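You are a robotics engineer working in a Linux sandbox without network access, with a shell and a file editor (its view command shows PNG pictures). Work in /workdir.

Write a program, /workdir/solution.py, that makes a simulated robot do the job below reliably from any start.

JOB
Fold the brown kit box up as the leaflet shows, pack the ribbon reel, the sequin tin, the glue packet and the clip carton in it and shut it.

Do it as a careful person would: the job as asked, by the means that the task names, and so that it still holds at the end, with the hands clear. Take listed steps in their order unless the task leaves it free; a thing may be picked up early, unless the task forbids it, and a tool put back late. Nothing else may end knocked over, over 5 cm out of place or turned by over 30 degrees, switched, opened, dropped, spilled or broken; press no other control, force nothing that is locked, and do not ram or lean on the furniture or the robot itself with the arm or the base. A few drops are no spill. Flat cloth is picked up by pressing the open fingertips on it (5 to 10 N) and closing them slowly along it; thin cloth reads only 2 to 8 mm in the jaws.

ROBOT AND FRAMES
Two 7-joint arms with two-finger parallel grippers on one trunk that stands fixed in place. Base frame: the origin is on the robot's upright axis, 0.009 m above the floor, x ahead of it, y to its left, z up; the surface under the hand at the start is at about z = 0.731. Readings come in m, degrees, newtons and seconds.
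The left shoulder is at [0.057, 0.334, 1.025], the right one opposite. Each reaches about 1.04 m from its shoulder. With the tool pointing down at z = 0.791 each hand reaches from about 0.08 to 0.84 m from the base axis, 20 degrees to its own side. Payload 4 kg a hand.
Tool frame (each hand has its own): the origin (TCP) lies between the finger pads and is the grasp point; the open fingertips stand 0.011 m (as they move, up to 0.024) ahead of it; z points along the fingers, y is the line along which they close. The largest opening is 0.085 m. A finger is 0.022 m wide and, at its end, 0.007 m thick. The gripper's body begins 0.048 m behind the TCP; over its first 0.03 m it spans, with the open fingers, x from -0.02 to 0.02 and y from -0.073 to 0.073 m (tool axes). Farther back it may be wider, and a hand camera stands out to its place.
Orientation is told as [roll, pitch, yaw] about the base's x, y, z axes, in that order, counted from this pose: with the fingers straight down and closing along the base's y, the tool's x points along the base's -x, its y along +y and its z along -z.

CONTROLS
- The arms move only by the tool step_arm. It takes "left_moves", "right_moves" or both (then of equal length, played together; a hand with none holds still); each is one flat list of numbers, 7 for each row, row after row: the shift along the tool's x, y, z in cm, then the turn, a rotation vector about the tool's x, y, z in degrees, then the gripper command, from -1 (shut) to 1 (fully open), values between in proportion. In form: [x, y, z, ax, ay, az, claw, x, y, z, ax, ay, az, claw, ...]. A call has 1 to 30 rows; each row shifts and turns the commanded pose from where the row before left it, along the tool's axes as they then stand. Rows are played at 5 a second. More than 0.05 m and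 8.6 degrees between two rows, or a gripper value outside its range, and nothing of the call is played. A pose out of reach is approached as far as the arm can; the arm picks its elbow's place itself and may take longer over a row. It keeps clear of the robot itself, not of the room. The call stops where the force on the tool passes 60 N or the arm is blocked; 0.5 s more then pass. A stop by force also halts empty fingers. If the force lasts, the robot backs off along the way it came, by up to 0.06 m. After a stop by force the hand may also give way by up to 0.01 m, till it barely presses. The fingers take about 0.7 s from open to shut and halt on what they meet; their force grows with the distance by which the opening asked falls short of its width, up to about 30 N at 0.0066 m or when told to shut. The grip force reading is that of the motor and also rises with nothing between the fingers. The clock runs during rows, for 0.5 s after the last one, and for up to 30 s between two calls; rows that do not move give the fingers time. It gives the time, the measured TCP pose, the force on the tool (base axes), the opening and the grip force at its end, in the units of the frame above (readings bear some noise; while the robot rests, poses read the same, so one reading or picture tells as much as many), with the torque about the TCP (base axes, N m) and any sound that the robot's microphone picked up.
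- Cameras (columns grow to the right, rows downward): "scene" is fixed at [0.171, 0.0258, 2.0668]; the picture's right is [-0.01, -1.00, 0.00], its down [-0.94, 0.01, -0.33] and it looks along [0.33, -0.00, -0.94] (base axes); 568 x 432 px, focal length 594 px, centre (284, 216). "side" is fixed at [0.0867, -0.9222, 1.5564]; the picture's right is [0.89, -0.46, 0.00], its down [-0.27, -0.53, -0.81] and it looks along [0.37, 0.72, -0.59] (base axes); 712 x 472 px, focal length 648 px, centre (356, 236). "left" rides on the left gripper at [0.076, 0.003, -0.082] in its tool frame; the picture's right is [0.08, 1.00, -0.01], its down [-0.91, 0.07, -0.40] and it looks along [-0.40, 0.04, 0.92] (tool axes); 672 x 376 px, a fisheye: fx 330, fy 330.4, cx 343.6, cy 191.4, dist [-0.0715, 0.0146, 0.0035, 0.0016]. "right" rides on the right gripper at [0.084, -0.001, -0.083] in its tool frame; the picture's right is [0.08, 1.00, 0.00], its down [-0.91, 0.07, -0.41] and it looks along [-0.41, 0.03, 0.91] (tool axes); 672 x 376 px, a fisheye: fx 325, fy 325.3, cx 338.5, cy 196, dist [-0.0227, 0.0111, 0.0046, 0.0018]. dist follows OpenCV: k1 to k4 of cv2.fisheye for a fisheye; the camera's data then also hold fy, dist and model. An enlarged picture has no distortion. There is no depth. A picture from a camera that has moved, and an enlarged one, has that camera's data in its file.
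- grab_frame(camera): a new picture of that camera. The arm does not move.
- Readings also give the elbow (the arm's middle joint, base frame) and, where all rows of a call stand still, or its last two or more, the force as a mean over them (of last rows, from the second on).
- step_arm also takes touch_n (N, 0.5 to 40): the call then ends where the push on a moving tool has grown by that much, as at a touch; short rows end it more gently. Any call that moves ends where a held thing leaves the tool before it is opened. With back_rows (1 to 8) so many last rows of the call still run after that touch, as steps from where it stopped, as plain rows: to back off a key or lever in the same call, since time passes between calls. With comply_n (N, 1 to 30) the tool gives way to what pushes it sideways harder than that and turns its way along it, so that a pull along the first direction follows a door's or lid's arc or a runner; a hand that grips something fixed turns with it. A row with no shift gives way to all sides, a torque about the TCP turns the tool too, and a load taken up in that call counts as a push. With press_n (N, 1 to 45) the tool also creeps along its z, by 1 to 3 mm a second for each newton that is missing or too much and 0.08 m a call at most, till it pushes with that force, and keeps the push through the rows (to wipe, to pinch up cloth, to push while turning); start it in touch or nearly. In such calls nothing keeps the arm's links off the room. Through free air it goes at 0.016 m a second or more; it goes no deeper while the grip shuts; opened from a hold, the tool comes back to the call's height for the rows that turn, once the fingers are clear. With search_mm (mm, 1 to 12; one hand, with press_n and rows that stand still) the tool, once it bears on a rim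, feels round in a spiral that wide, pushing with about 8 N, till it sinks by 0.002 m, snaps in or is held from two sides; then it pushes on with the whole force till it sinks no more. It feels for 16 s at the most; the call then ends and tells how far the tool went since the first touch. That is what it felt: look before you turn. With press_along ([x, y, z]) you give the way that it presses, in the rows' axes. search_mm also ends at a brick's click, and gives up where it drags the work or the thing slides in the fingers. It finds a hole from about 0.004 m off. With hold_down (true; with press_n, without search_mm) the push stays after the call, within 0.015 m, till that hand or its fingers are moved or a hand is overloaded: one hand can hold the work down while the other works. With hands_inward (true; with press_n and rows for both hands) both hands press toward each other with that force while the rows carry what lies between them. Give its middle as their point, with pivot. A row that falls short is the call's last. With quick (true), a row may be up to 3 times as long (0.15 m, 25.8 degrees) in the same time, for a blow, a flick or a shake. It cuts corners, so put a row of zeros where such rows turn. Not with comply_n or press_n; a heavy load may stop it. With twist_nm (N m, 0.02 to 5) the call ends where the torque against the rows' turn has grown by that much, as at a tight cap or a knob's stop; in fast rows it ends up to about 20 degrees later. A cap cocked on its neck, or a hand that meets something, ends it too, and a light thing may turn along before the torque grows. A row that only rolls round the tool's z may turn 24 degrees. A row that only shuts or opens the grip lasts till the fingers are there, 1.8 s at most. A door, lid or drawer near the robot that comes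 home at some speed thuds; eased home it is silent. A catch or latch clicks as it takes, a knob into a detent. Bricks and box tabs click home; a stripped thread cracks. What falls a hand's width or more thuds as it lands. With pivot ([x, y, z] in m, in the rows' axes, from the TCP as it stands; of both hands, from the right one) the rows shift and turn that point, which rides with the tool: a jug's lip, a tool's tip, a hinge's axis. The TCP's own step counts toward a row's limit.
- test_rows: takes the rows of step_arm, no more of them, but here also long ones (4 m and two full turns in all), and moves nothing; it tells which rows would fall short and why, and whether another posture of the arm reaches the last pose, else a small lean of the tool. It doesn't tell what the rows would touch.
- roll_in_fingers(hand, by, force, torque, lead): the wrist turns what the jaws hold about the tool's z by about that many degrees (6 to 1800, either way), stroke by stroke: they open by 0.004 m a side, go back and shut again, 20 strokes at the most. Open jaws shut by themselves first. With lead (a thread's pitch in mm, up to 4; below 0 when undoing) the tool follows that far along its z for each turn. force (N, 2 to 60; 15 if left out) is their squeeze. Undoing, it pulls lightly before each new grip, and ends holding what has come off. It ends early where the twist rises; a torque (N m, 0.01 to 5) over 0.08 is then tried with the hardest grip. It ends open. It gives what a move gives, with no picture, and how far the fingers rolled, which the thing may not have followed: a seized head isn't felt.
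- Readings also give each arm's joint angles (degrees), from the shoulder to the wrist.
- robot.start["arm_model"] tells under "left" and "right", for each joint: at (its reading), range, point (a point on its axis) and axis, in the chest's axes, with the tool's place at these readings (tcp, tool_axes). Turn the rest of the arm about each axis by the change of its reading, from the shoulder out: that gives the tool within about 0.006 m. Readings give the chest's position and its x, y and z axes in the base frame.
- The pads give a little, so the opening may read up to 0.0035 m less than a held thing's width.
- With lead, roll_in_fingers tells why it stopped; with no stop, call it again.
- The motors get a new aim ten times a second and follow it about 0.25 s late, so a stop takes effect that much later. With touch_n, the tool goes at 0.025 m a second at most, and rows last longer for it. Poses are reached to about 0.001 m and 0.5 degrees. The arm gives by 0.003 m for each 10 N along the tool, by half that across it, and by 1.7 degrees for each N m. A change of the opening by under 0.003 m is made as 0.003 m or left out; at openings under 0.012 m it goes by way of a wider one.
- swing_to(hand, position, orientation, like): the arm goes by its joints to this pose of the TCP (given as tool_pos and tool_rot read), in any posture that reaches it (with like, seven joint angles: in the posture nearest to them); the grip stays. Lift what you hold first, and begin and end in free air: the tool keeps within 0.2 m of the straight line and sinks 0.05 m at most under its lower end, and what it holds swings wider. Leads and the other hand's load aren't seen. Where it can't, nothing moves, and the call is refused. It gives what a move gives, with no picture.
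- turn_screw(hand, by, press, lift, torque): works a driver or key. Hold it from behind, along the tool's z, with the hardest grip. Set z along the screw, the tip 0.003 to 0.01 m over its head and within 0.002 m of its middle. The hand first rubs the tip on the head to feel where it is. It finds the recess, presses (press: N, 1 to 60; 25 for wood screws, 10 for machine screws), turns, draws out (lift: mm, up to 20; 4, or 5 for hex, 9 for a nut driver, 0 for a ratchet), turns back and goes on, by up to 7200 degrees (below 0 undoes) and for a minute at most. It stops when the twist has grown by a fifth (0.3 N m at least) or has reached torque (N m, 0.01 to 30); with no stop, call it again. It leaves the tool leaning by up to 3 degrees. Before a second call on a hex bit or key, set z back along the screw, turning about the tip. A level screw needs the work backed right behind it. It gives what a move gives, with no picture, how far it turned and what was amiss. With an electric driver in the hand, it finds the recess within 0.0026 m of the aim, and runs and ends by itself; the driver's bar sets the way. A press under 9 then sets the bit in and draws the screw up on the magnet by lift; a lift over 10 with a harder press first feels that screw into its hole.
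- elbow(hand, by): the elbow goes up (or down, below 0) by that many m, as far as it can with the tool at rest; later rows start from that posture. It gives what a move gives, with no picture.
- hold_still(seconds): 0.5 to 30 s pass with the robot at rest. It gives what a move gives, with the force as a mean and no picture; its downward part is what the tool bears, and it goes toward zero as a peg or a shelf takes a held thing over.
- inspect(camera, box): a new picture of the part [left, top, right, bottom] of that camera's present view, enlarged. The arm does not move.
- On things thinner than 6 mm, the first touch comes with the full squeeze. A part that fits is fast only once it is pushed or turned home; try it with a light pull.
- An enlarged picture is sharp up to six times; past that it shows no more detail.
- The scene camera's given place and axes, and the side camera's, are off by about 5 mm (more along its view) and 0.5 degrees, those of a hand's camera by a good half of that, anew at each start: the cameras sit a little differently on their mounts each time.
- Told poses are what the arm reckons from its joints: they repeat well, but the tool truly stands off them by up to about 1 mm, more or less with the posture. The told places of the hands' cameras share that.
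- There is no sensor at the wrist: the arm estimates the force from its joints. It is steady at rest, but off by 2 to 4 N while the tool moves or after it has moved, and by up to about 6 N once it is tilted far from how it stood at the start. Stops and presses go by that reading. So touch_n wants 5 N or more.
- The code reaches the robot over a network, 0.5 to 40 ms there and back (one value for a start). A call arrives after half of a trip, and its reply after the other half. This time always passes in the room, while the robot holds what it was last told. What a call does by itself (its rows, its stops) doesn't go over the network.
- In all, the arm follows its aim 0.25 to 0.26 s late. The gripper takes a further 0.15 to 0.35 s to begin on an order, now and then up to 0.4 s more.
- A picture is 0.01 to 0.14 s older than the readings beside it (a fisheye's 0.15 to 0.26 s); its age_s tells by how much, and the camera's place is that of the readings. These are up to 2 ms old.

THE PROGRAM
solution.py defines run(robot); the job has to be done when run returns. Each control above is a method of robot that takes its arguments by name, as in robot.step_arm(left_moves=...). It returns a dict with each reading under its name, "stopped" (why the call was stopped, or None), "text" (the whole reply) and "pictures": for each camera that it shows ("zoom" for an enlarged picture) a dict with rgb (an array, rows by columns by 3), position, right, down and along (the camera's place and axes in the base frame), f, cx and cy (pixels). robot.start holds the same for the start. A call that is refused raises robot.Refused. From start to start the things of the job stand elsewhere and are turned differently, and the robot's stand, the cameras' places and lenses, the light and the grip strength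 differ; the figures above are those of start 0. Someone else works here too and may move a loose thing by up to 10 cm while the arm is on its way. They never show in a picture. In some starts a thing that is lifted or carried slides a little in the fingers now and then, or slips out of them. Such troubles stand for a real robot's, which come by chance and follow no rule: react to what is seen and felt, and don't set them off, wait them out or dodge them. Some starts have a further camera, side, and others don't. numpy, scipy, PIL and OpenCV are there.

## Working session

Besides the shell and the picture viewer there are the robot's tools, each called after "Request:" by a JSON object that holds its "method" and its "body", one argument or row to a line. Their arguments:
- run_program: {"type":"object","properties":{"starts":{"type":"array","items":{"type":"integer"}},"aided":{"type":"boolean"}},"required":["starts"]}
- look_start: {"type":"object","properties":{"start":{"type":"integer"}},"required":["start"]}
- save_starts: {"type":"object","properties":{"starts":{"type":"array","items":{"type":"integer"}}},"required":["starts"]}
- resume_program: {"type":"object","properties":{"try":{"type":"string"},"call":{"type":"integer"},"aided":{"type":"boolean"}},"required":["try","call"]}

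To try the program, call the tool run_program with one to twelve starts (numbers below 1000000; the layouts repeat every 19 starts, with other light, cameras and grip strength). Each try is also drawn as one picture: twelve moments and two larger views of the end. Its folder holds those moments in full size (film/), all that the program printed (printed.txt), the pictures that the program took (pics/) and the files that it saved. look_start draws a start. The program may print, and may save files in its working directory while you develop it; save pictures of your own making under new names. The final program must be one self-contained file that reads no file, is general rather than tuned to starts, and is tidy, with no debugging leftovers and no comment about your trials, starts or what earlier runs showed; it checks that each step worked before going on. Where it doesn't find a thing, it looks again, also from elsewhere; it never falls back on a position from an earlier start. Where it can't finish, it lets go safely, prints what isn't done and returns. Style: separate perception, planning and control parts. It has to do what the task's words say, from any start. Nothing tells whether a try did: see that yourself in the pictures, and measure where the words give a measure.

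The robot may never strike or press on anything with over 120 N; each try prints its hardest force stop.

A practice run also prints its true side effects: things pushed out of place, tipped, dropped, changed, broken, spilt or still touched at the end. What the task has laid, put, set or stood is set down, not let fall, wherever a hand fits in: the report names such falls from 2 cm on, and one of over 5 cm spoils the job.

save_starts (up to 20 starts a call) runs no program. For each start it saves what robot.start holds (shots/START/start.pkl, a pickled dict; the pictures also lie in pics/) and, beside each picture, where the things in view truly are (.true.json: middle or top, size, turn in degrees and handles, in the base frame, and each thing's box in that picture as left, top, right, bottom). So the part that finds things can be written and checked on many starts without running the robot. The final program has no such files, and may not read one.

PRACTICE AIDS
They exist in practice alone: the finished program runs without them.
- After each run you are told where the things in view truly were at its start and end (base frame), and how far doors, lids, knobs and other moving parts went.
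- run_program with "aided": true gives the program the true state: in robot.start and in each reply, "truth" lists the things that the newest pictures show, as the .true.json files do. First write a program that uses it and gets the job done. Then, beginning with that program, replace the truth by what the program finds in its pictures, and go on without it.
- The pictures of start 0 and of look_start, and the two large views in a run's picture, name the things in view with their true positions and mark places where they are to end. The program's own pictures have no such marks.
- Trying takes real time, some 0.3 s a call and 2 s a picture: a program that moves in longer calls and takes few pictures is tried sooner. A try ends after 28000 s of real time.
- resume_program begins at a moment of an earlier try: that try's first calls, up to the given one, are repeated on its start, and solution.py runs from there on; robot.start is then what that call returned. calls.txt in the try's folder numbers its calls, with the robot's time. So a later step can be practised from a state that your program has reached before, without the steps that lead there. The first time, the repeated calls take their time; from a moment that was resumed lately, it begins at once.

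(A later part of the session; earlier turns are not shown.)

```bash
cd /workdir && cat src/f_job.py
```

```text
# ------------------------------------------------------------------------ the job

class Job:
    """The steps of the job; each checks its result and raises Trouble where it can't get there."""

    def __init__(self, robot):
        self.robot, self.arms, self.sight, self.inventory = robot, Arms(robot), Sight(), Inventory()
        self.borders = (None, None)
        self.things = self.inventory.things
        self.free_place = None
        self.packed = set()
        self.carrier = None
        self.holds = {}
        self.springy = set()
        self.guesses = []
        self.set_share = 0.63

    # .................................................................... moving

    def here(self, hand):
        return self.sight.frame.local_way(self.arms.now(hand)._replace(width=self.arms.aimed_width(hand)))

    def go(self, paths, **options):
        """Play paths that are given in the box's frame; a hand that holds the box braces against the other's push."""
        paths = {hand: [self.sight.frame.world_way(way) for way in ways] for hand, ways in paths.items()}
        for hand, hold in self.holds.items():
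            paths[hand] = [hold._replace(push=hold.push - way.push * [0.85, 0.85, 0]) for way in paths[other(hand)]]
        return self.arms.move(paths, **options)

    def travel(self, goals, z=ABOVE):
        """Bring hands over their goals, at this height or more."""
        paths = {}
        for hand, goal in goals.items():
            here = self.here(hand)
            paths[hand] = [level(here, z)] * int(here.tip[2] < z - 5) + [level(goal, max(z, goal.tip[2]))]
        self.go(paths)

    def hold(self, holds):
        self.go({hand: landing(hold)[:1] for hand, hold in holds.items()}, step=18)
        self.go({hand: landing(hold)[1:] for hand, hold in holds.items()})
        self.holds = {hand: self.sight.frame.world_way(hold) for hand, hold in holds.items()}

    def let_go(self):
        holds, self.holds = self.holds, {}
        self.arms.move({hand: landing(hold)[-2::-1] + [level(hold, self.sight.frame.origin[2] + ABOVE)]
                        for hand, hold in holds.items()})

    def take(self, stance):
        """Look at the box from a stance, then hold it down."""
        self.let_go()
        for _ in range(3):
            self.travel({other(stance.holder): stance.lookout})
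            self.travel({stance.holder: stance.hold}, 110)
            self.arms.spread('left')
            if self.look([other(stance.holder)]) < 8:
                return self.hold({stance.holder: stance.hold})
        raise Trouble('the box keeps moving')

    # .................................................................... looking

    def picture(self, camera):
        return self.sight.view(camera, self.robot.grab_frame(camera=camera), self.arms.reading)

    def overview(self, x=400):
        """A picture of the whole table, with the arms out of the way."""
        self.let_go()
        frame = self.sight.frame
        self.travel({hand: frame.local_way(at((x, 520 * SIDE[hand], frame.origin[2] + 270), tool(180)))
                     for hand in HANDS}, RAISED)
        self.arms.unflip()
        return self.picture('scene')

    def expect(self, name, *angles):
        """Note how a crease that is about to be worked may stand at the next look, if not as before."""
        self.springy.add(name)
        self.guesses = [{name: angle} for angle in angles]

    def look(self, hands):
        self.arms.wait(0.5)
        return self.measure([self.picture(hand) for hand in hands])

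    def measure(self, views, creases=()):
        """Measure the box's place, these creases and the springy ones anew; tell how far the box has moved."""
        before, creases, guesses = self.sight.frame, sorted(self.springy.union(creases)), self.guesses + [{}]
        if not self.sight.choose(views, creases, guesses):
            self.sight.search(views[0], 120, 24)
            if not self.sight.choose(views, creases, guesses):
                self.sight.frame = before
                raise Trouble('the box is not seen as it should be')
        self.guesses, corners = [], [(0, 150, 0), (0, -250, 0)]
        return np.linalg.norm(self.sight.frame.world(corners) - before.world(corners), axis=1).max()

    def find_things(self, view, names):
        """Note where these things lie in a picture of the whole table; white ones last, as others bear white print."""
        for name in sorted(names, key=lambda name: KINDS[name].faces[0] == WHITE):
            self.inventory.find(view, name, (500, 0, self.sight.frame.origin[2] + THING_HEIGHT), 600, cell=2.0)

    def take_stock(self, names):
        """See from above whether the box, its lid and these things still are where they were."""
        scene, frame, angles = self.overview(), self.sight.frame, dict(self.sight.angles)
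        moved = self.measure([scene], ['back wall'] if angles['back wall'] > 20 else [])
        if moved < 8 and abs(self.sight.angles['back wall'] - angles['back wall']) < 2.5:
            self.sight.frame, self.sight.angles = frame, angles
        self.find_things(scene, names)

    def survey(self):
        """Find the blank and the things, feel the table's height and set the cameras right by the blank's outline."""
        self.arms.unwind()
        for x in (400, 300, 500):
            scene = self.overview(x)
            if not self.sight.find_blank(scene):
                continue
            views = []
            for goals in surveying(self.sight.frame):
                self.arms.move({hand: [goal] for hand, goal in goals.items()})
                self.arms.wait(0.5)
                views += [self.picture(hand) for hand in HANDS]
            for view in views[:2]:
                self.sight.learn_card(view)
            self.feel_table()
            if self.sight.fit([scene] + views, mounts=True, reaches=(25, 12, 5, 2)) > 0.7:
                self.borders = self.sight.borders(scene)
                self.inventory.edge = self.borders[0]
                return self.find_things(scene, KINDS)
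        raise Trouble('the blank was not found')

    def feel_table(self):
        probe = at((0, 30, 26), tool(270))
        self.travel({'left': probe})
        self.go({'left': [probe]}, step=25)
        if not self.go({'left': [level(probe, -25)]}, step=4, touch_n=7):
            raise Trouble('the table was not felt')
        self.go({'left': [self.here('left')._replace(push=np.array([0, 0, -8]))]})
        frame = self.sight.frame
        self.sight.frame = Frame(*frame.origin[:2], self.arms.now('left').tip[2] - CARD, frame.yaw)
        self.travel({'left': probe})

    # .................................................................... folding

    def slide_box(self, room):
        """Slide the box to where it has this room."""
        self.let_go()
        goal = work_place(room, self.sight.frame, self.borders, self.things.values())
        for slides in range(7):
            self.travel(dragging(self.sight.frame, goal, self.borders[0]), 120)
            self.look(HANDS)
            frame = self.sight.frame
            if slides > 2:
                goal = work_place(room, frame, self.borders, self.things.values())
            if max(np.linalg.norm(goal.origin - frame.origin), 3 * abs(goal.yaw - frame.yaw)) < 5 + 2 * slides:
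                return
            holds = dragging(frame, goal, self.borders[0])
            self.travel(holds, 120)
            self.hold(holds)
            self.arms.move({hand: drag_path(hold, frame, goal) for hand, hold in holds.items()})
            self.sight.frame, self.holds = goal, {hand: goal.world_way(hold) for hand, hold in holds.items()}
            self.let_go()
        raise Trouble('the box would not slide into reach')

    def lift(self, hand, flap, **how):
        self.travel({hand: flap.approach()[0]})
        self.go({hand: flap.approach()[1:]}, step=25)
        self.arms.trim(hand)
        for path in flap.lift(**how):
            self.go({hand: path})

    def check(self, stance, name):
        """Look how a crease stands."""
        self.travel({other(stance.holder): stance.lookout})
        self.look([other(stance.holder)])
        return self.sight.angles[name]

    def fold(self, stance, flap, wanted, least, limit, dwell):
        """Fold a panel over, a little farther each time, until it springs back to no less than the wanted angle."""
        hand, rest, top = other(stance.holder), self.sight.angles[flap.name], limit
        for force in (14, 18, 11):
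            if rest > (least if top == limit else wanted - 3):
                return
            top = min(wanted / self.set_share, limit)
            there, back = flap.overfold(top)
            self.expect(flap.name, top * self.set_share, top * self.set_share / 2)
            if rest < 25:
                self.lift(hand, flap, first=force, force=force)
            else:
                self.travel({hand: there[0]})
            self.go({hand: there})
            self.arms.wait(dwell)
            self.go({hand: back})
            rest = self.check(stance, flap.name)
            if rest > top / 2:
                self.set_share = rest / top
        if rest < least - 5:
            raise Trouble(f'the {flap.name} would not stay up')

    def fold_ear(self, stance, name):
        hand, (there, back) = other(stance.holder), ear_paths(name)
        if self.sight.angles[name] < 60:
            self.travel({hand: there[0]})
            self.go({hand: there[:1]}, step=25)
            self.arms.trim(hand)
            if self.go({hand: there[1:]}, touch_n=18):
                raise Trouble(f'the {name} caught on something')
            self.guesses = [{name: 85}]
            self.arms.wait(2)
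            self.go({hand: back})
            if self.check(stance, name) < 60:
                raise Trouble(f'the {name} would not fold in')

    def fold_sides(self):
        self.slide_box(TRAY_ROOM)
        self.take(SIDE_STANCE)
        for side in SIDES:
            self.fold(SIDE_STANCE, side, 98, 80, 147, 10)

    def fold_ears(self):
        if not self.holds:
            self.slide_box(TRAY_ROOM)
        for stance, ear in ((SIDE_STANCE, 'front ear'), (EAR_STANCE, 'back ear')):
            if stance.holder not in self.holds:
                self.take(stance)
            for end in ('far', 'near'):
                self.fold_ear(stance, f'{end} {ear}')

    def raise_front(self):
        """Stand the front wall up; the left fingers end holding the inner wall down on the ears."""
        if self.sight.angles['inner wall'] < 12:
            self.expect('inner wall', 22)
            self.lift('left', INNER_WALL, top=58, first=8, force=15)
            if self.check(FRONT_STANCE, 'inner wall') < 12:
                raise Trouble('the inner wall would not lift')
        wall, slope = self.sight.angles['front wall'], sum(self.sight.angles[name] for name in FRONT) - 180
        approach, rise, roll = front_wall_paths() if slope < -85 else sprung_wall_paths(wall, slope)
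        self.travel({'left': approach[0]})
        self.go({'left': approach})
        self.arms.trim('left')
        self.springy.add('front wall')
        self.guesses = [LOCKED_FRONT] + SPRUNG_FRONTS
        self.go({'left': rise})
        self.go({'left': roll})

    def press_past_ears(self):
        """Bear on the inner wall until the ears under it have sunk and drawn the sides upright."""
        for force in sweep(8, 22, 1):
            self.arms.wait(2)
            if self.here('left').tip[2] < on_inner_wall('left', 22).tip[2]:
                return self.go({'left': [on_inner_wall('left', 31)]})
            self.go({'left': [on_inner_wall('left', 33, force)]})
        raise Trouble('the ears would not give way to the inner wall')

    def roll_home(self):
        """The right fingers take the inner wall over and roll it down while the left ones bear on its top."""
        self.let_go()
        self.go({'right': [on_inner_wall('right', 30, 0, 30)]})
        self.go({'right': [on_inner_wall('right', 30, 0, 6), on_inner_wall('right', 33)]}, step=6)
        self.go({'left': [on_inner_wall('left', 30, 0, 6)]}, step=4)
        self.go({'left': [at((40, 100, ABOVE), on_wall(0).axes)]})
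        self.hold({'left': on_wall(26)})
        if self.here('left').tip[2] < 46:
            raise Trouble('the front wall is not standing')
        self.go({'right': [on_inner_wall('right', slope, slope / 5) for slope in sweep(36, 90, 2)]})
        self.holds = {'left': self.sight.frame.world_way(on_wall(42, 84))}
        self.go({'right': [on_inner_wall('right', 90, force) for force in (18, 18, 18, 21, 24, 24, 24, 24, 12, 0)]})
        self.go({'right': [on_inner_wall('right', 50, 0, 40), EAR_STANCE.lookout]})
        self.holds = {}

    def fold_front(self):
        """Raise the front wall, roll the inner wall over the ears and press its tabs into their slots."""
        self.take(FRONT_STANCE)
        presses = [on_wall(force, 80.7, -4) for force in (44, 50, 56)]
        if self.sight.angles['front wall'] < 80:
            self.raise_front()
            self.press_past_ears()
            self.roll_home()
        else:
            self.let_go()
            self.travel({'right': EAR_STANCE.lookout, 'left': presses[0]})
        for press in presses:
            self.go({'left': [press]}, step=6)
            self.arms.wait(6)
            if self.arms.heard.count('click') > 1:
                break
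        home = 'click' in self.arms.heard or 46 < self.here('left').tip[2] < 51.5
        self.go({'left': landing(press)[::-1] + [at((0, 40, 130), tool(270))]})
        self.look(HANDS)
        if not home or self.sight.angles['front wall'] < 80:
            raise Trouble('the tabs did not click home')
        self.springy.clear()
        self.sight.angles.update(LOCKED_FRONT)

    def fold_wings(self):
        self.take_stock(KINDS)
        self.slide_box(LID_ROOM)
        self.take(WING_STANCE)
        self.set_share = 0.59
        for wing in WINGS:
            self.fold(WING_STANCE, wing, 98, 93, 175, 7)
        self.fold(WING_STANCE, LID_FLAP, 65, 55, 160, 7)
        self.springy.clear()

    def lift_lid(self):
        """Lift the lid by its flap, so that it stays high enough for the fingers to get behind it."""
        flap = self.sight.angles['flap']
        self.go({'right': [holding_flap(0, flap, 30, 70), holding_flap(0, flap, 30, 55)]})
        self.arms.trim('right')
        self.expect('back wall', 20, 28)
        self.go({'right': [holding_flap(0, flap, 30)] + [holding_flap(0, flap)] * 2}, step=20)
        self.go({'right': [holding_flap(wall, flap) for wall in sweep(0, 55, 5)]})
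        self.arms.wait(3)
        self.go({'right': [holding_flap(wall, flap) for wall in sweep(55, 15, 6)]
                 + [holding_flap(15, flap, 36)] * 2 + [holding_flap(15, flap, 36, 75)]})
        if self.check(BACK_STANCE, 'back wall') < 14:
            raise Trouble('the lid would not lift')

    def fold_back(self):
        self.take(BACK_STANCE)
        if self.sight.angles['back wall'] < 14:
            self.lift_lid()
        axes = behind_lid(0, 0).axes
        self.go({'right': [at((0, -370, 170), axes), at((0, -350, behind_lid(10, 0).tip[2] + 10), axes)]})
        self.arms.trim('right')
        self.expect('back wall', 40, 32)
        self.go({'right': [behind_lid(wall, max(wall - 45, 0) / 4) for wall in sweep(12, 90, 5)]})
        self.arms.wait(6)
        self.go({'right': [behind_lid(wall, 0) for wall in sweep(90, 25, 7)]
                 + [at((0, -350, z), axes) for z in (90, RAISED)]})
        if self.check(BACK_STANCE, 'back wall') < 27:
            raise Trouble('the back wall would not stay up')
        self.springy.clear()

    # .................................................................... packing

    def close_up(self, hand):
        self.arms.wait(0.5)
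        return self.picture(hand)

    def seek(self, name):
        """Look for a lost thing from above, then with the hands' cameras beside the box and in it."""
        self.things.pop(name, None)
        self.take_stock([name])
        for hand, v in (('left', 260), ('right', -420), ('left', 0)):
            if name not in self.things:
                self.travel({hand: at((40, v, RAISED), tool(180))}, RAISED)
                self.inventory.find(self.close_up(hand), name, self.sight.frame.world([0, v, THING_HEIGHT]), 260)

    def grasp(self, hand, name, shape=None):
        points = obstacles(self.sight.frame, self.sight.angles, self.inventory.others(name), self.borders[1])
        return grasp(self.things[name], shape or KINDS[name].shape, hand, self.sight.frame, points)

    def grip(self, hand, plan):
        """Lower the open fingers and shut them by degrees till they hold something; gives the grip, or None."""
        if not self.go({hand: [plan.around]}, step=5, touch_n=7):
            for width in np.maximum(plan.span + 1.5 - 3.2 * np.arange(6), 13):
                self.go({hand: [plan.around._replace(width=width)] * 4})
                if self.arms.grip_force(hand) > 5:
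                    return plan.around._replace(width=width)
        return None

    def pick(self, hand, name):
        """Take a thing that lies flat on the table, once it is seen twice at one place; gives the grip, or None."""
        self.travel({other(hand): ASIDE[other(hand)]}, RAISED)
        self.travel({hand: viewing(self.grasp(hand, name).around)}, RAISED)
        thing = None
        for _ in range(3):
            self.go({hand: [viewing(self.grasp(hand, name).around)]})
            before, thing = thing, self.inventory.find(self.close_up(hand), name, self.things[name].middle, 160)
            plan = self.grasp(hand, name)
            if not thing or plan.room < -2 and name in self.inventory.fallen:
                return None
            self.go({hand: [level(plan.around, ABOVE)]})
            if self.go({hand: [level(plan.around, 40)]}, step=5, touch_n=7):
                return None
            self.arms.trim(hand)
            again = self.inventory.find(self.close_up(hand), name, thing.middle, 160)
            steady = any(seen and np.linalg.norm(seen.middle - thing.middle) < 9 for seen in (before, again))
            grip = steady and self.grip(hand, plan)
            if grip:
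                return grip
            self.go({hand: [level(plan.around, ABOVE)]}, step=20)
        return None

    def set_down(self, hand, way, floor):
        """Lower what a hand holds till it stands, let go of it and draw back."""
        self.go({hand: [level(way, floor + 3.5)]}, step=4, touch_n=7)
        self.carrier = None
        loose = level(way, self.here(hand).tip[2])._replace(width=min(self.arms.now(hand).width + 8, OPEN))
        self.go({hand: [loose] * 4})
        self.go({hand: [backed_off(loose, max(100, loose.tip[2] + 30))]}, step=20)

    def confirm(self, hand, name):
        """A thing counts as packed once it is seen at its spot."""
        self.go({hand: [viewing(self.here(hand))]})
        place = self.sight.frame.world([*SPOTS[name], CARD + THING_HEIGHT])
        thing = self.inventory.find(self.close_up(hand), name, place, 160)
        if thing and np.linalg.norm(thing.middle - place) < 13:
            self.packed.add(name)
        else:
            self.inventory.fallen.add(name)

    def put(self, hand, name, grip):
        """Carry a thing to its spot in the box."""
        path = carry_path(name, grip, leaflet_points(self.sight.frame, self.borders[1]))
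        self.carrier = hand
        self.go({hand: path}, step=25, carrier=hand)
        self.look(HANDS)
        self.go({hand: [path[-1], level(path[-1], 34)]}, step=20, carrier=hand)
        self.arms.trim(hand)
        self.set_down(hand, path[-1], CARD)
        self.confirm(hand, name)

    def shove(self, name):
        """Hold the box down and slide a thing that lies flat in it to its spot, with the fingertips on its top."""
        over = level(at(self.sight.frame.local(self.things[name].middle), tool(-180)), 55)
        self.travel(ASIDE, RAISED)
        self.take(LID_STANCE)
        self.go({'right': [level(over, RAISED), over]}, step=25)
        if self.go({'right': [level(over, 12)]}, step=4, touch_n=6):
            self.go({'right': shove_path(name, self.here('right'))}, step=4)
        self.go({'right': [level(self.here('right'), 90)]}, step=20)
        self.let_go()
        self.look(HANDS)
        self.confirm('right', name)

    def lay_flat(self, name):
        """Take a thing that lies askew and lay it flat at a free place."""
        plan = self.grasp('left', name, 'askew')
        self.go({'left': [level(plan.around, z) for z in (180, 95)]})
        grip = self.grip('left', plan)
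        if grip:
            self.carrier, tipped = 'left', tipping(grip, self.things[name], self.free_place, self.sight.frame)
            self.go({'left': [level(grip, 110), level(tipped, 110), tipped]}, step=25, carrier='left')
            self.set_down('left', tipped, 0)

    def retrieve(self, name):
        """Find a thing that has fallen in or against the box, from three sides, and set it right."""
        frame, lines = self.sight.frame, []
        place = frame.world([0, 0, 35])
        self.travel(ASIDE, RAISED)
        for aside in ((40, 0, 0), (-50, 90, 0), (-66, 0, 0), (-66, 0, 0)):
            self.go({'left': [level(at(frame.local(place) + aside, tool(180)), 180)]})
            view = self.close_up('left')
            thing = self.inventory.find(view, name, place, 90 if lines else 150, shape='askew')
            if not thing:
                return
            lines.append((view.placement()[0], thing.middle))
            place = crossing(lines)
        if np.all(np.abs(frame.local(place)) < [75, 75, 30]) and self.inventory.find(view, name, place, 90):
            self.shove(name)
        else:
            self.lay_flat(name)

    def pack_thing(self, name):
        """One go at a thing."""
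        u, v, _ = self.sight.frame.local(self.things[name].middle) if name in self.things else (0, 0, 0)
        hand = 'left' if v > -90 else 'right'
        try:
            grip = max(abs(u), abs(v)) > 90 and self.pick(hand, name)
            if grip:
                if self.free_place is None:
                    self.free_place = self.things[name].middle
                self.put(hand, name, grip)
            elif name in self.inventory.fallen:
                self.retrieve(name)
        except Slip:
            print(f'The {name} slipped out of the fingers.')
            self.inventory.fallen.add(name)
            self.carrier = None

    def pack(self):
        self.take_stock(KINDS.keys() - self.packed)
        for name in KINDS:
            for goes in range(6):
                if name in self.packed:
                    break
                if goes or name not in self.things:
                    self.seek(name)
                self.pack_thing(name)
        self.check_contents()

    def check_contents(self):
        self.travel({'right': ASIDE['right']}, RAISED)
        self.travel({'left': OVER_BOX})
        view, frame = self.close_up('left'), self.sight.frame
        found = {name: self.inventory.find(view, name, frame.world([0, 0, CARD + THING_HEIGHT]), 160) for name in KINDS}
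        self.packed = {name for name, thing in found.items() if thing and np.abs(frame.local(thing.middle)).max() < 70}
        if len(self.packed) < len(KINDS):
            raise Trouble(f'not seen in the box: {", ".join(KINDS.keys() - self.packed)}')

    # .................................................................... shutting

    def swing_lid(self):
        """Push the lid over till its wings are in the box, then take it and the back wall between the open fingers."""
        first, bent = self.sight.angles['back wall'], max(self.sight.angles['lid'], 0)
        start = behind_lid(first - 12, bent)
        self.go({'right': [at((0, -360, RAISED), start.axes), at((0, -350, start.tip[2]), start.axes)]})
        self.arms.trim('right')
        self.springy, self.guesses = {'back wall', 'lid'}, LIDS
        self.go({'right': [start] + [behind_lid(wall, max(bent, (wall - 30) / 6)) for wall in sweep(first, 90, 7)]})
        if self.go({'right': [behind_lid(90, lid) for lid in sweep(np.clip(bent, 16, 58), 64, 6)]}, touch_n=10):
            raise Trouble('a wing caught on a side')
        self.go({'right': [behind_lid(90, 64, nearer, lean) for nearer, lean in ((13, 34), (25, 26), (38, 26))]
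                 + [astride_lid(64, width, 4, 0) for width in (0, 15, 30, 45, 60, 70, 78, 78)]
                 + [astride_lid(64, gap=4, tilt=7), astride_lid(64, gap=4), astride_lid(66)]})

    def tuck_flap(self):
        """Bend the flap back with the left fingers and lower it in behind the front wall."""
        hold, flap, self.holds = LID_STANCE.hold, self.sight.angles['flap'], {}
        self.go({'left': [level(hold, 49), at((0, 94, 56), hold.axes), at((0, 125, 60), hold.axes)]})
        self.go({'right': [astride_lid(AJAR)]})
        self.go({'left': [before_flap(flap, 0, 12), before_flap(flap), before_flap(80, 1), before_flap(90, 2),
                          before_flap(99, 2.7)]}, step=6)
        self.go({'right': [astride_lid(lid, force=4) for lid in np.linspace(AJAR, 83, 7)],
                 'left': [before_flap(99, 2.7, gap, lean) for gap, lean in np.linspace((0, 10), (3, 18), 7)]})
        self.go({'left': [at((0, 115, 62), tool(270, 0, 18)), at((0, 180, 130), tool(270))]})
        if self.go({'right': [astride_lid(88, force=3)]}, step=4, touch_n=14):
            raise Trouble('the flap caught on the front wall')

    def is_shut(self):
        return self.sight.angles['back wall'] + self.sight.angles['lid'] > 174

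    def shut(self):
        self.travel(ASIDE, RAISED)
        self.take(LID_STANCE)
        if self.is_shut():
            return self.withdraw()
        self.swing_lid()
        self.tuck_flap()
        self.go({'right': [astride_lid(90, force=3), astride_lid(92, force=10)]}, step=4)
        self.arms.wait(8)
        free = astride_lid(90, OPEN, force=0)
        self.go({'right': [astride_lid(91, OPEN, force=2)] * 3 + [free, level(free, ABOVE), LID_STANCE.lookout]})
        self.arms.wait(8)
        self.look(HANDS)
        if not self.is_shut():
            raise Trouble('the lid came up again')

    def withdraw(self):
        """Set down what is carried, let go of the box and lift both hands clear."""
        if self.carrier:
            self.set_down(self.carrier, self.here(self.carrier), 0)
        self.holds = {}
        for hand in HANDS:
            here = self.here(hand)
            if self.arms.now(hand).width > here.width + 1.5:
                here = here._replace(width=min(here.width + 30, OPEN))
            self.go({hand: [backed_off(here, 0)] * 4 + [backed_off(here, RAISED)]}, step=20)


STEPS = {'find the blank': Job.survey, 'fold the sides': Job.fold_sides, 'fold the ears': Job.fold_ears,
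         'fold the front wall': Job.fold_front, 'fold the wings and the flap': Job.fold_wings,
         'fold the back wall': Job.fold_back, 'pack the things': Job.pack, 'shut the lid': Job.shut}


def attempt(job, action, purpose):
    try:
        action(job)
        return True
    except (Trouble, ValueError, job.robot.Refused) as trouble:
        print(f'Could not {purpose}: {trouble}.')
        return False


def run(robot):
    job, undone, setbacks = Job(robot), list(STEPS), 0
    while undone and setbacks < 3:
        if attempt(job, STEPS[undone[0]], undone[0]):
            undone, setbacks = undone[1:], 0
        else:
            setbacks += 1
            if not any(attempt(job, Job.withdraw, 'lift the hands clear') for _ in range(6)):
                break
    print(f'Not done: {", ".join(undone)}.' if undone else 'The box is folded, packed and shut.')
```

```bash
cd /workdir && cat src/b_box.py && sed -n 1,175p src/d_plan.py
```

```text
# ------------------------------------------------------------------------ the box and the hands
# The box's frame: origin under the middle of its base, u away from the robot, v toward the front wall.

CARD = 3.0
Panel = namedtuple('Panel', 'parent hinge outward outline')


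def mirrored(half):
    return half + [(-u, v) for u, v in reversed(half)]


def end_panels(end, sign):
    """The side, its ears and the lid's wing at the near or the far end of the box."""
    panels = {
        'side': ('base', (81.5, 0), (1, 0), [(81.5, -82.5), (128.8, -82.5), (128.8, 82.5), (81.5, 82.5)]),
        'front ear': (end + ' side', (81.5, 82.5), (0, 1),
                      [(84.5, 82.5), (126.7, 82.5), (126.7, 123.5), (116.7, 143), (84.5, 143)]),
        'back ear': (end + ' side', (81.5, -82.5), (0, -1),
                     [(84.5, -82.5), (126.7, -82.5), (126.7, -117.5), (117, -137), (84.5, -137)]),
        'wing': ('lid', (76.5, 0), (1, 0), [(76.5, -138.5), (85, -141.5), (91, -146), (99, -154), (108.5, -168),
                                            (116.3, -184), (116.3, -274), (76.5, -290)]),
    }
    return {f'{end} {name}': Panel(parent, *(np.multiply(part, [sign, 1]) for part in parts))
            for name, (parent, *parts) in panels.items()}


PANELS = {
    'base': Panel(None, (0, 0), (0, 1), mirrored([(81.5, -86.5), (81.5, 86.5)])),
    'front wall': Panel('base', (0, 86.5), (0, 1), mirrored([(82, 86.5), (82, 134.5)])),
    'wall top': Panel('front wall', (0, 134.5), (0, 1), mirrored([(78.5, 134.5), (78.5, 141)])),
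    'inner wall': Panel('wall top', (0, 141), (0, 1),
                        mirrored([(78.5, 141), (75.5, 187), (62, 187), (61, 190), (29, 190), (28, 187)])),
    'back wall': Panel('base', (0, -86.5), (0, -1), mirrored([(81.5, -86.5), (81.5, -134.5)])),
    'lid': Panel('back wall', (0, -134.5), (0, -1), mirrored([(77, -134.5), (77, -296.7)])),
    'flap': Panel('lid', (0, -296.7), (0, -1), mirrored([(71.5, -296.7), (60, -335.4)])),
    **end_panels('near', -1),
    **end_panels('far', 1),
}


def folded(name, points, angles):
    """Where points of a panel of the flat blank come to lie when the creases stand at these angles."""
    points = np.asarray(points, float)
    while name:
        panel = PANELS[name]
        if angles.get(name):
            hinge = np.array([*panel.hinge, CARD / 2])
            points = hinge + (points - hinge) @ turn(np.cross([*panel.outward, 0], UP), angles[name]).T
        name = panel.parent
    return points


def rim(outline, spacing=4):
    """Points along an outline, and the outward direction at each."""
    corners = np.array([(u, v, 0) for u, v in outline], float)
    following = np.roll(corners, -1, axis=0)
    sense = np.sign(np.cross(corners, following)[:, 2].sum())
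    points, outward = [], []
    for start, end in zip(corners, following):
        length = np.linalg.norm(end - start)
        count = max(1, round(length / spacing))
        points += [start + (end - start) * (k + 0.5) / count for k in range(count)]
        outward += [sense * np.cross(end - start, UP) / length] * count
    return np.array(points), np.array(outward)


RIMS = {name: rim(panel.outline) for name, panel in PANELS.items()}


def tip_length(width):
    """How far the fingertips stand ahead of the TCP at this opening."""
    return -32.94 + np.sqrt(57.15 ** 2 - (width / 2 - 4.9) ** 2)


def wrist(way):
    return way.tip - way.axes[:, 2] * (310 + tip_length(way.width))


def hand_state(reading, hand):
    """A hand as a reading of the robot gives it, as a waypoint."""
    axes = Rotation.from_euler('xyz', reading[hand + '_tool_rot'], degrees=True).as_matrix() @ FINGERS_DOWN
    width = float(np.clip(1000 * reading[hand + '_width'], 0, OPEN))
    tip = 1000 * np.array(reading[hand + '_tool_pos']) + axes[:, 2] * tip_length(width)
    return Way(tip, axes, width, -np.array(reading[hand + '_wrist_force']))


def clearance(way, points):
    """Roughly how far points are from a hand that stands at a waypoint; below 0 inside it."""
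    x, y, z = np.moveaxis((points - way.tip) @ way.axes, -1, 0)
    half = way.width / 2
    across = np.interp(-z, [0, 6, 34, 75, 105, 110], [half + 7, half + 13, half + 16, 63 + half / 4, 63 + half / 4, 47])
    behind = np.interp(-z, [34, 40, 90, 95], [11, 20, 20, 47])
    ahead = np.interp(-z, [34, 40, 85, 90, 140, 145], [11, 20, 20, 104, 104, 47])
    between = np.minimum(half - np.abs(y), z + 45)
    return np.max([z, np.abs(y) - across, x - ahead, -x - behind, between], axis=0)


# ======================================================================== planning

# ------------------------------------------------------------------------ folding
# All paths are lists of waypoints in the box's frame.

ABOVE = 80.0
FINGERTIPS = np.array([(i * x, j * y, z) for x, y, z in ((10, 5, 0), (11, 7, -2), (7.5, 13, -7))
                       for i in (-1, 1) for j in (-1, 1)])

# One hand holds the box down while the other works and, from its lookout, checks the work.
Stance = namedtuple('Stance', 'holder hold lookout')
SIDE_STANCE = Stance('right', at((0, -32, CARD + 3), tool(-270, 0, -20), 0, (0, 0, -36)), at((0, 110, 130), tool(270)))
EAR_STANCE = Stance('left', at((0, 10, CARD + 3), tool(270, 0, 20), 0, (0, 0, -26)), at((0, -170, 130), tool(-270)))
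FRONT_STANCE = Stance('right', SIDE_STANCE.hold, at((-40, 220, 130), tool(180)))
WING_STANCE = Stance('left', at((0, -200, CARD + 3), tool(270, 0, 22), 0, (0, 0, -31)), at((0, -285, 130), tool(-270)))
BACK_STANCE = Stance('left', at((0, 10, CARD), tool(270, 0, 20), 0, (0, 0, -20)), at((-40, -280, 220), tool(-180)))
LID_STANCE = Stance('left', at((0, 92, 48), tool(270, 0, 25), 0, (0, 0, -15)), at((-40, -280, 220), tool(-180)))


def landing(hold):
    """Down onto a hold, with its force coming on by degrees."""
    return [level(hold, hold.tip[2] + 9), level(hold, hold.tip[2]), hold._replace(push=hold.push / 2), hold]


def touching(point, normal, axes, force):
    """The shut fingertips against a face, at this point of it."""
    corners = FINGERTIPS @ axes.T
    depth = corners @ normal
    contact = np.average(corners, axis=0, weights=np.exp(depth.min() - depth))
    return at(point - contact - normal * (depth.min() - contact @ normal), axes, 0, -force * normal)


class Flap:
    """A panel that lies flat and is folded up with the back of the shut fingers."""

    def __init__(self, name, hinge, length, yaw):
        self.name, self.hinge, self.length, self.axes = name, np.array(hinge), length, tool(yaw)
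        self.inward = -np.array(PANELS[name].outward)

    def point(self, ahead, z, push_ahead=0, push_up=0):
        return at((*(self.hinge + ahead * self.inward), z), self.axes, 0, (*(push_ahead * self.inward), push_up))

    def approach(self):
        return [self.point(-self.length - 12, z) for z in (ABOVE, 10, 4)]

    def lift(self, first, force, top=80, bite=3):
        """Along the table into the panel's edge, then up along its arc: friction takes the edge along."""
        edge, radius = -self.length - 5, self.length - bite

        def on_edge(angle, inward):
            across = np.interp(angle, [0, 15], [60, 200]) / self.length
            return self.point(-radius * cos(angle) - 1.5 * sin(angle) - 5, 1.5 + radius * sin(angle) - 1.5 * cos(angle),
                              inward * cos(angle) + across * sin(angle), across * cos(angle) - inward * sin(angle))

        engage = [self.point(edge - 6, 0, 0, -4), self.point(edge, 0, 4, -6),
                  self.point(edge + bite / 2, -1, 0.7 * first, -7), self.point(edge + bite, -1, first + 2, -7)]
        rise = [on_edge(angle, np.interp(angle, [0, 15], [first, force])) for angle in sweep(0, top, 8)]
        leave = [on_edge(top, 4), self.point(-self.length * cos(top) - 12, self.length + 6),
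                 self.point(-self.length - 20, self.length + 6)]
        return engage, rise, leave

    def behind(self, angle):
        """The fingers against the outer face of the panel at this angle."""
        if angle <= 90:
            return self.point(-self.length * cos(angle) - 1.5 * sin(angle) - 13, max(self.length * sin(angle) - 14, 4))
        radius, flank = self.length - 10, np.interp(angle, [130, 150], [1, 0])
        return self.point(-radius * cos(angle) - 1.5 * sin(angle) - 5 - 8 * flank,
                          radius * sin(angle) - 1.5 * cos(angle) + 1.5 - 6 * flank,
                          150 / radius * sin(angle), 150 / radius * cos(angle))

    def overfold(self, top):
        """Behind the lifted panel and over with it to this angle, and back."""
        there = [self.behind(angle) for angle in (*sweep(35, 90, 11), *sweep(100, top, 11))]
        back = [self.behind(angle) for angle in (*sweep(top, 95, 16), 75, 50)]
        return [self.point(-self.length - 20, 12)] + there, back


SIDES = [Flap('near side', (-81.5, 20), 47.3, 270), Flap('far side', (81.5, 20), 47.3, 270)]
WINGS = [Flap('near wing', (-76.5, -245), 39.8, -270), Flap('far wing', (76.5, -245), 39.8, -270)]
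LID_FLAP = Flap('flap', (0, -296.7), 38.3, -180)
INNER_WALL = Flap('inner wall', (0, 137), 50, 180)

# How the creases may be found after the front wall or the lid has been worked.
FRONT = ('front wall', 'wall top', 'inner wall')
LOCKED_FRONT = dict.fromkeys([*FRONT, 'near side', 'far side', 'near front ear', 'far front ear'], 90)
SPRUNG_FRONTS = [dict(zip(FRONT, angles)) for angles in ((50, 38, 70), (50, 3, 55))]
LIDS = [{'back wall': wall, 'lid': lid} for wall, lid in ((90, 90), (80, 80), (70, 70), (58, 55), (54, 38), (54, 20))]


def ear_paths(name, top=160):
    """Round the crease of an ear that stands in line with its side, and back.

    Pushing low keeps the side upright; a slight rise takes the ear over the base's crease and slots.
    """
    hinge = np.array([*PANELS[name].hinge, 8])
    straight, inward = np.array([*PANELS[name].outward, 0]), np.array([-np.sign(hinge[0]), 0, 0])

    def behind(angle, gap=0):
        axes = tool(270 * straight[1], inward[0] * np.interp(angle, [50, 120], [0, 20]))
        ahead = inward * cos(angle) - straight * sin(angle)
        depth = CARD / 2 + gap + (FINGERTIPS @ axes.T @ ahead).max()
        rise = np.interp(angle, [40, 80, 105, 140], [0, 4, 4, 0])
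        return at(hinge + 40 * (straight * cos(angle) + inward * sin(angle)) - depth * ahead + rise * UP, axes)

    there = [behind(0, 28)] + [behind(angle) for angle in sweep(0, top, 12)]
    return there, [behind(angle) for angle in sweep(top, 60, 18)]


def front_wall_paths():
    """Under the lifted inner wall, on till the front wall stands, then onto the inner wall and down with it."""
    def under(wall, inner):
        slope, lean, depth = wall + inner, np.interp(wall, [25, 75], [20, 0]), np.interp(wall, [20, 80], [21, 11])
        edge = np.array([86.5 + 54 * cos(wall) + 49 * cos(slope) + 1.5 * sin(slope),
                         1.5 + 54 * sin(wall) + 49 * sin(slope) - 1.5 * cos(slope)])
        upward, back = np.array([sin(lean), cos(lean)]), np.array([cos(lean), -sin(lean)])
        flank = np.interp(slope + lean, [125, 150], [1, 0])
        below = depth * upward if slope + lean < 90 else depth * np.array([cos(slope), sin(slope)]) + 6 * flank * upward
        v, z = edge - below + (5 + 8 * flank) * back
        return at((50, v, max(z, 4)), tool(180, 0, lean), 0, (0, -2.5, 0))

    def over(inner):
        return at((50, 92.5 - 38 * sin(inner) + 1.5 * cos(inner), 57 + 38 * cos(inner) + 1.5 * sin(inner)),
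                  tool(180), 0, (0, -3.5 * cos(inner), -3.5))

    approach = [at((50, 212, 30), tool(180, 0, 20)), at((50, 206, 5), tool(180, 0, 20))]
    rise = [under(0, 20)] + [under(wall, np.interp(wall, [0, 12, 50], [36, 52, 54]))
                             for wall in (0, *sweep(0, 15, 4), *sweep(20, 84, 8))]
    roll = [on_inner_wall('left', slope) for slope in (*sweep(-15, -5, 1), *sweep(0, 33, 2))]
    return approach, rise + [over(inner) for inner in (55, 62, 70)], roll


def on_inner_wall(hand, slope, force=7, gap=0, wall=89):
    """The fingertips on the inner wall while it is rolled down over the ears, this far below level."""
    top, turned = np.interp(slope, [40, 90], [15, 60]), np.interp(slope, [-15, -5], [0, 1])
    place, axes = {'left': ((50, 174), tool(180 + 90 * turned, 0, 26 * turned)),
                   'right': ((-22, 177), tool(-270, 0, -30))}[hand]
    point = folded('inner wall', (*place, -gap), dict(zip(FRONT, (wall, top, 180 + slope - wall - top))))
    return touching(point, np.array([0, -sin(slope), cos(slope)]), axes, force)


def sprung_wall_paths(wall, slope):
    """Onto an inner wall that has sprung back from being rolled, on till it draws the front wall upright, and down."""
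    slope = min(slope, -5)
    rise = [on_inner_wall('left', slope, 4, wall=wall) for wall, slope in np.linspace((wall, slope), (89, 10), 24)]
    return ([on_inner_wall('left', slope, 0, 10, wall)], [way._replace(push=way.push + [0, -3.5, 0]) for way in rise],
            [on_inner_wall('left', slope) for slope in sweep(10, 33, 2)])


def on_wall(force, v=88.7, lean=20):
    """The fingertips across the top of the front wall, which comes inward as it is rolled."""
    return at((-22, v, 51 + lean / 8), tool(270, 0, lean), 0, (0, 0, -force))


# ------------------------------------------------------------------------ the lid

AJAR = 71


def holding_flap(wall, flap, width=0, out=19):
    """The fingers along the lid's flap while it lifts the back wall to this angle."""
    angles = {'back wall': wall, 'lid': min(0.7 * wall, 9), 'flap': flap + np.interp(wall, [0, 48], [8, 0])}
    return at(folded('flap', (0, -296.7 - out, CARD / 2), angles), tool(-180, 0, sum(angles.values()) - 90), width)


def behind_lid(wall, lid, nearer=0, lean=42):
    """The fingertips on the lid's outer face; they draw nearer to its crease as it comes over."""
    radius = np.interp(lid, [10, 60], [147, 110]) - nearer
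    point = folded('lid', (0, -134.5 - radius, 0), {'back wall': wall, 'lid': lid})
    return touching(point, -np.array([0, sin(wall + lid), cos(wall + lid)]), tool(-180, 0, -lean), 1)


def astride_lid(lid, width=78, gap=0, tilt=13, force=1):
    """One finger on the lid and one behind the back wall, by this gap."""
    slope = 90 - lid
    lean = slope + tilt
```

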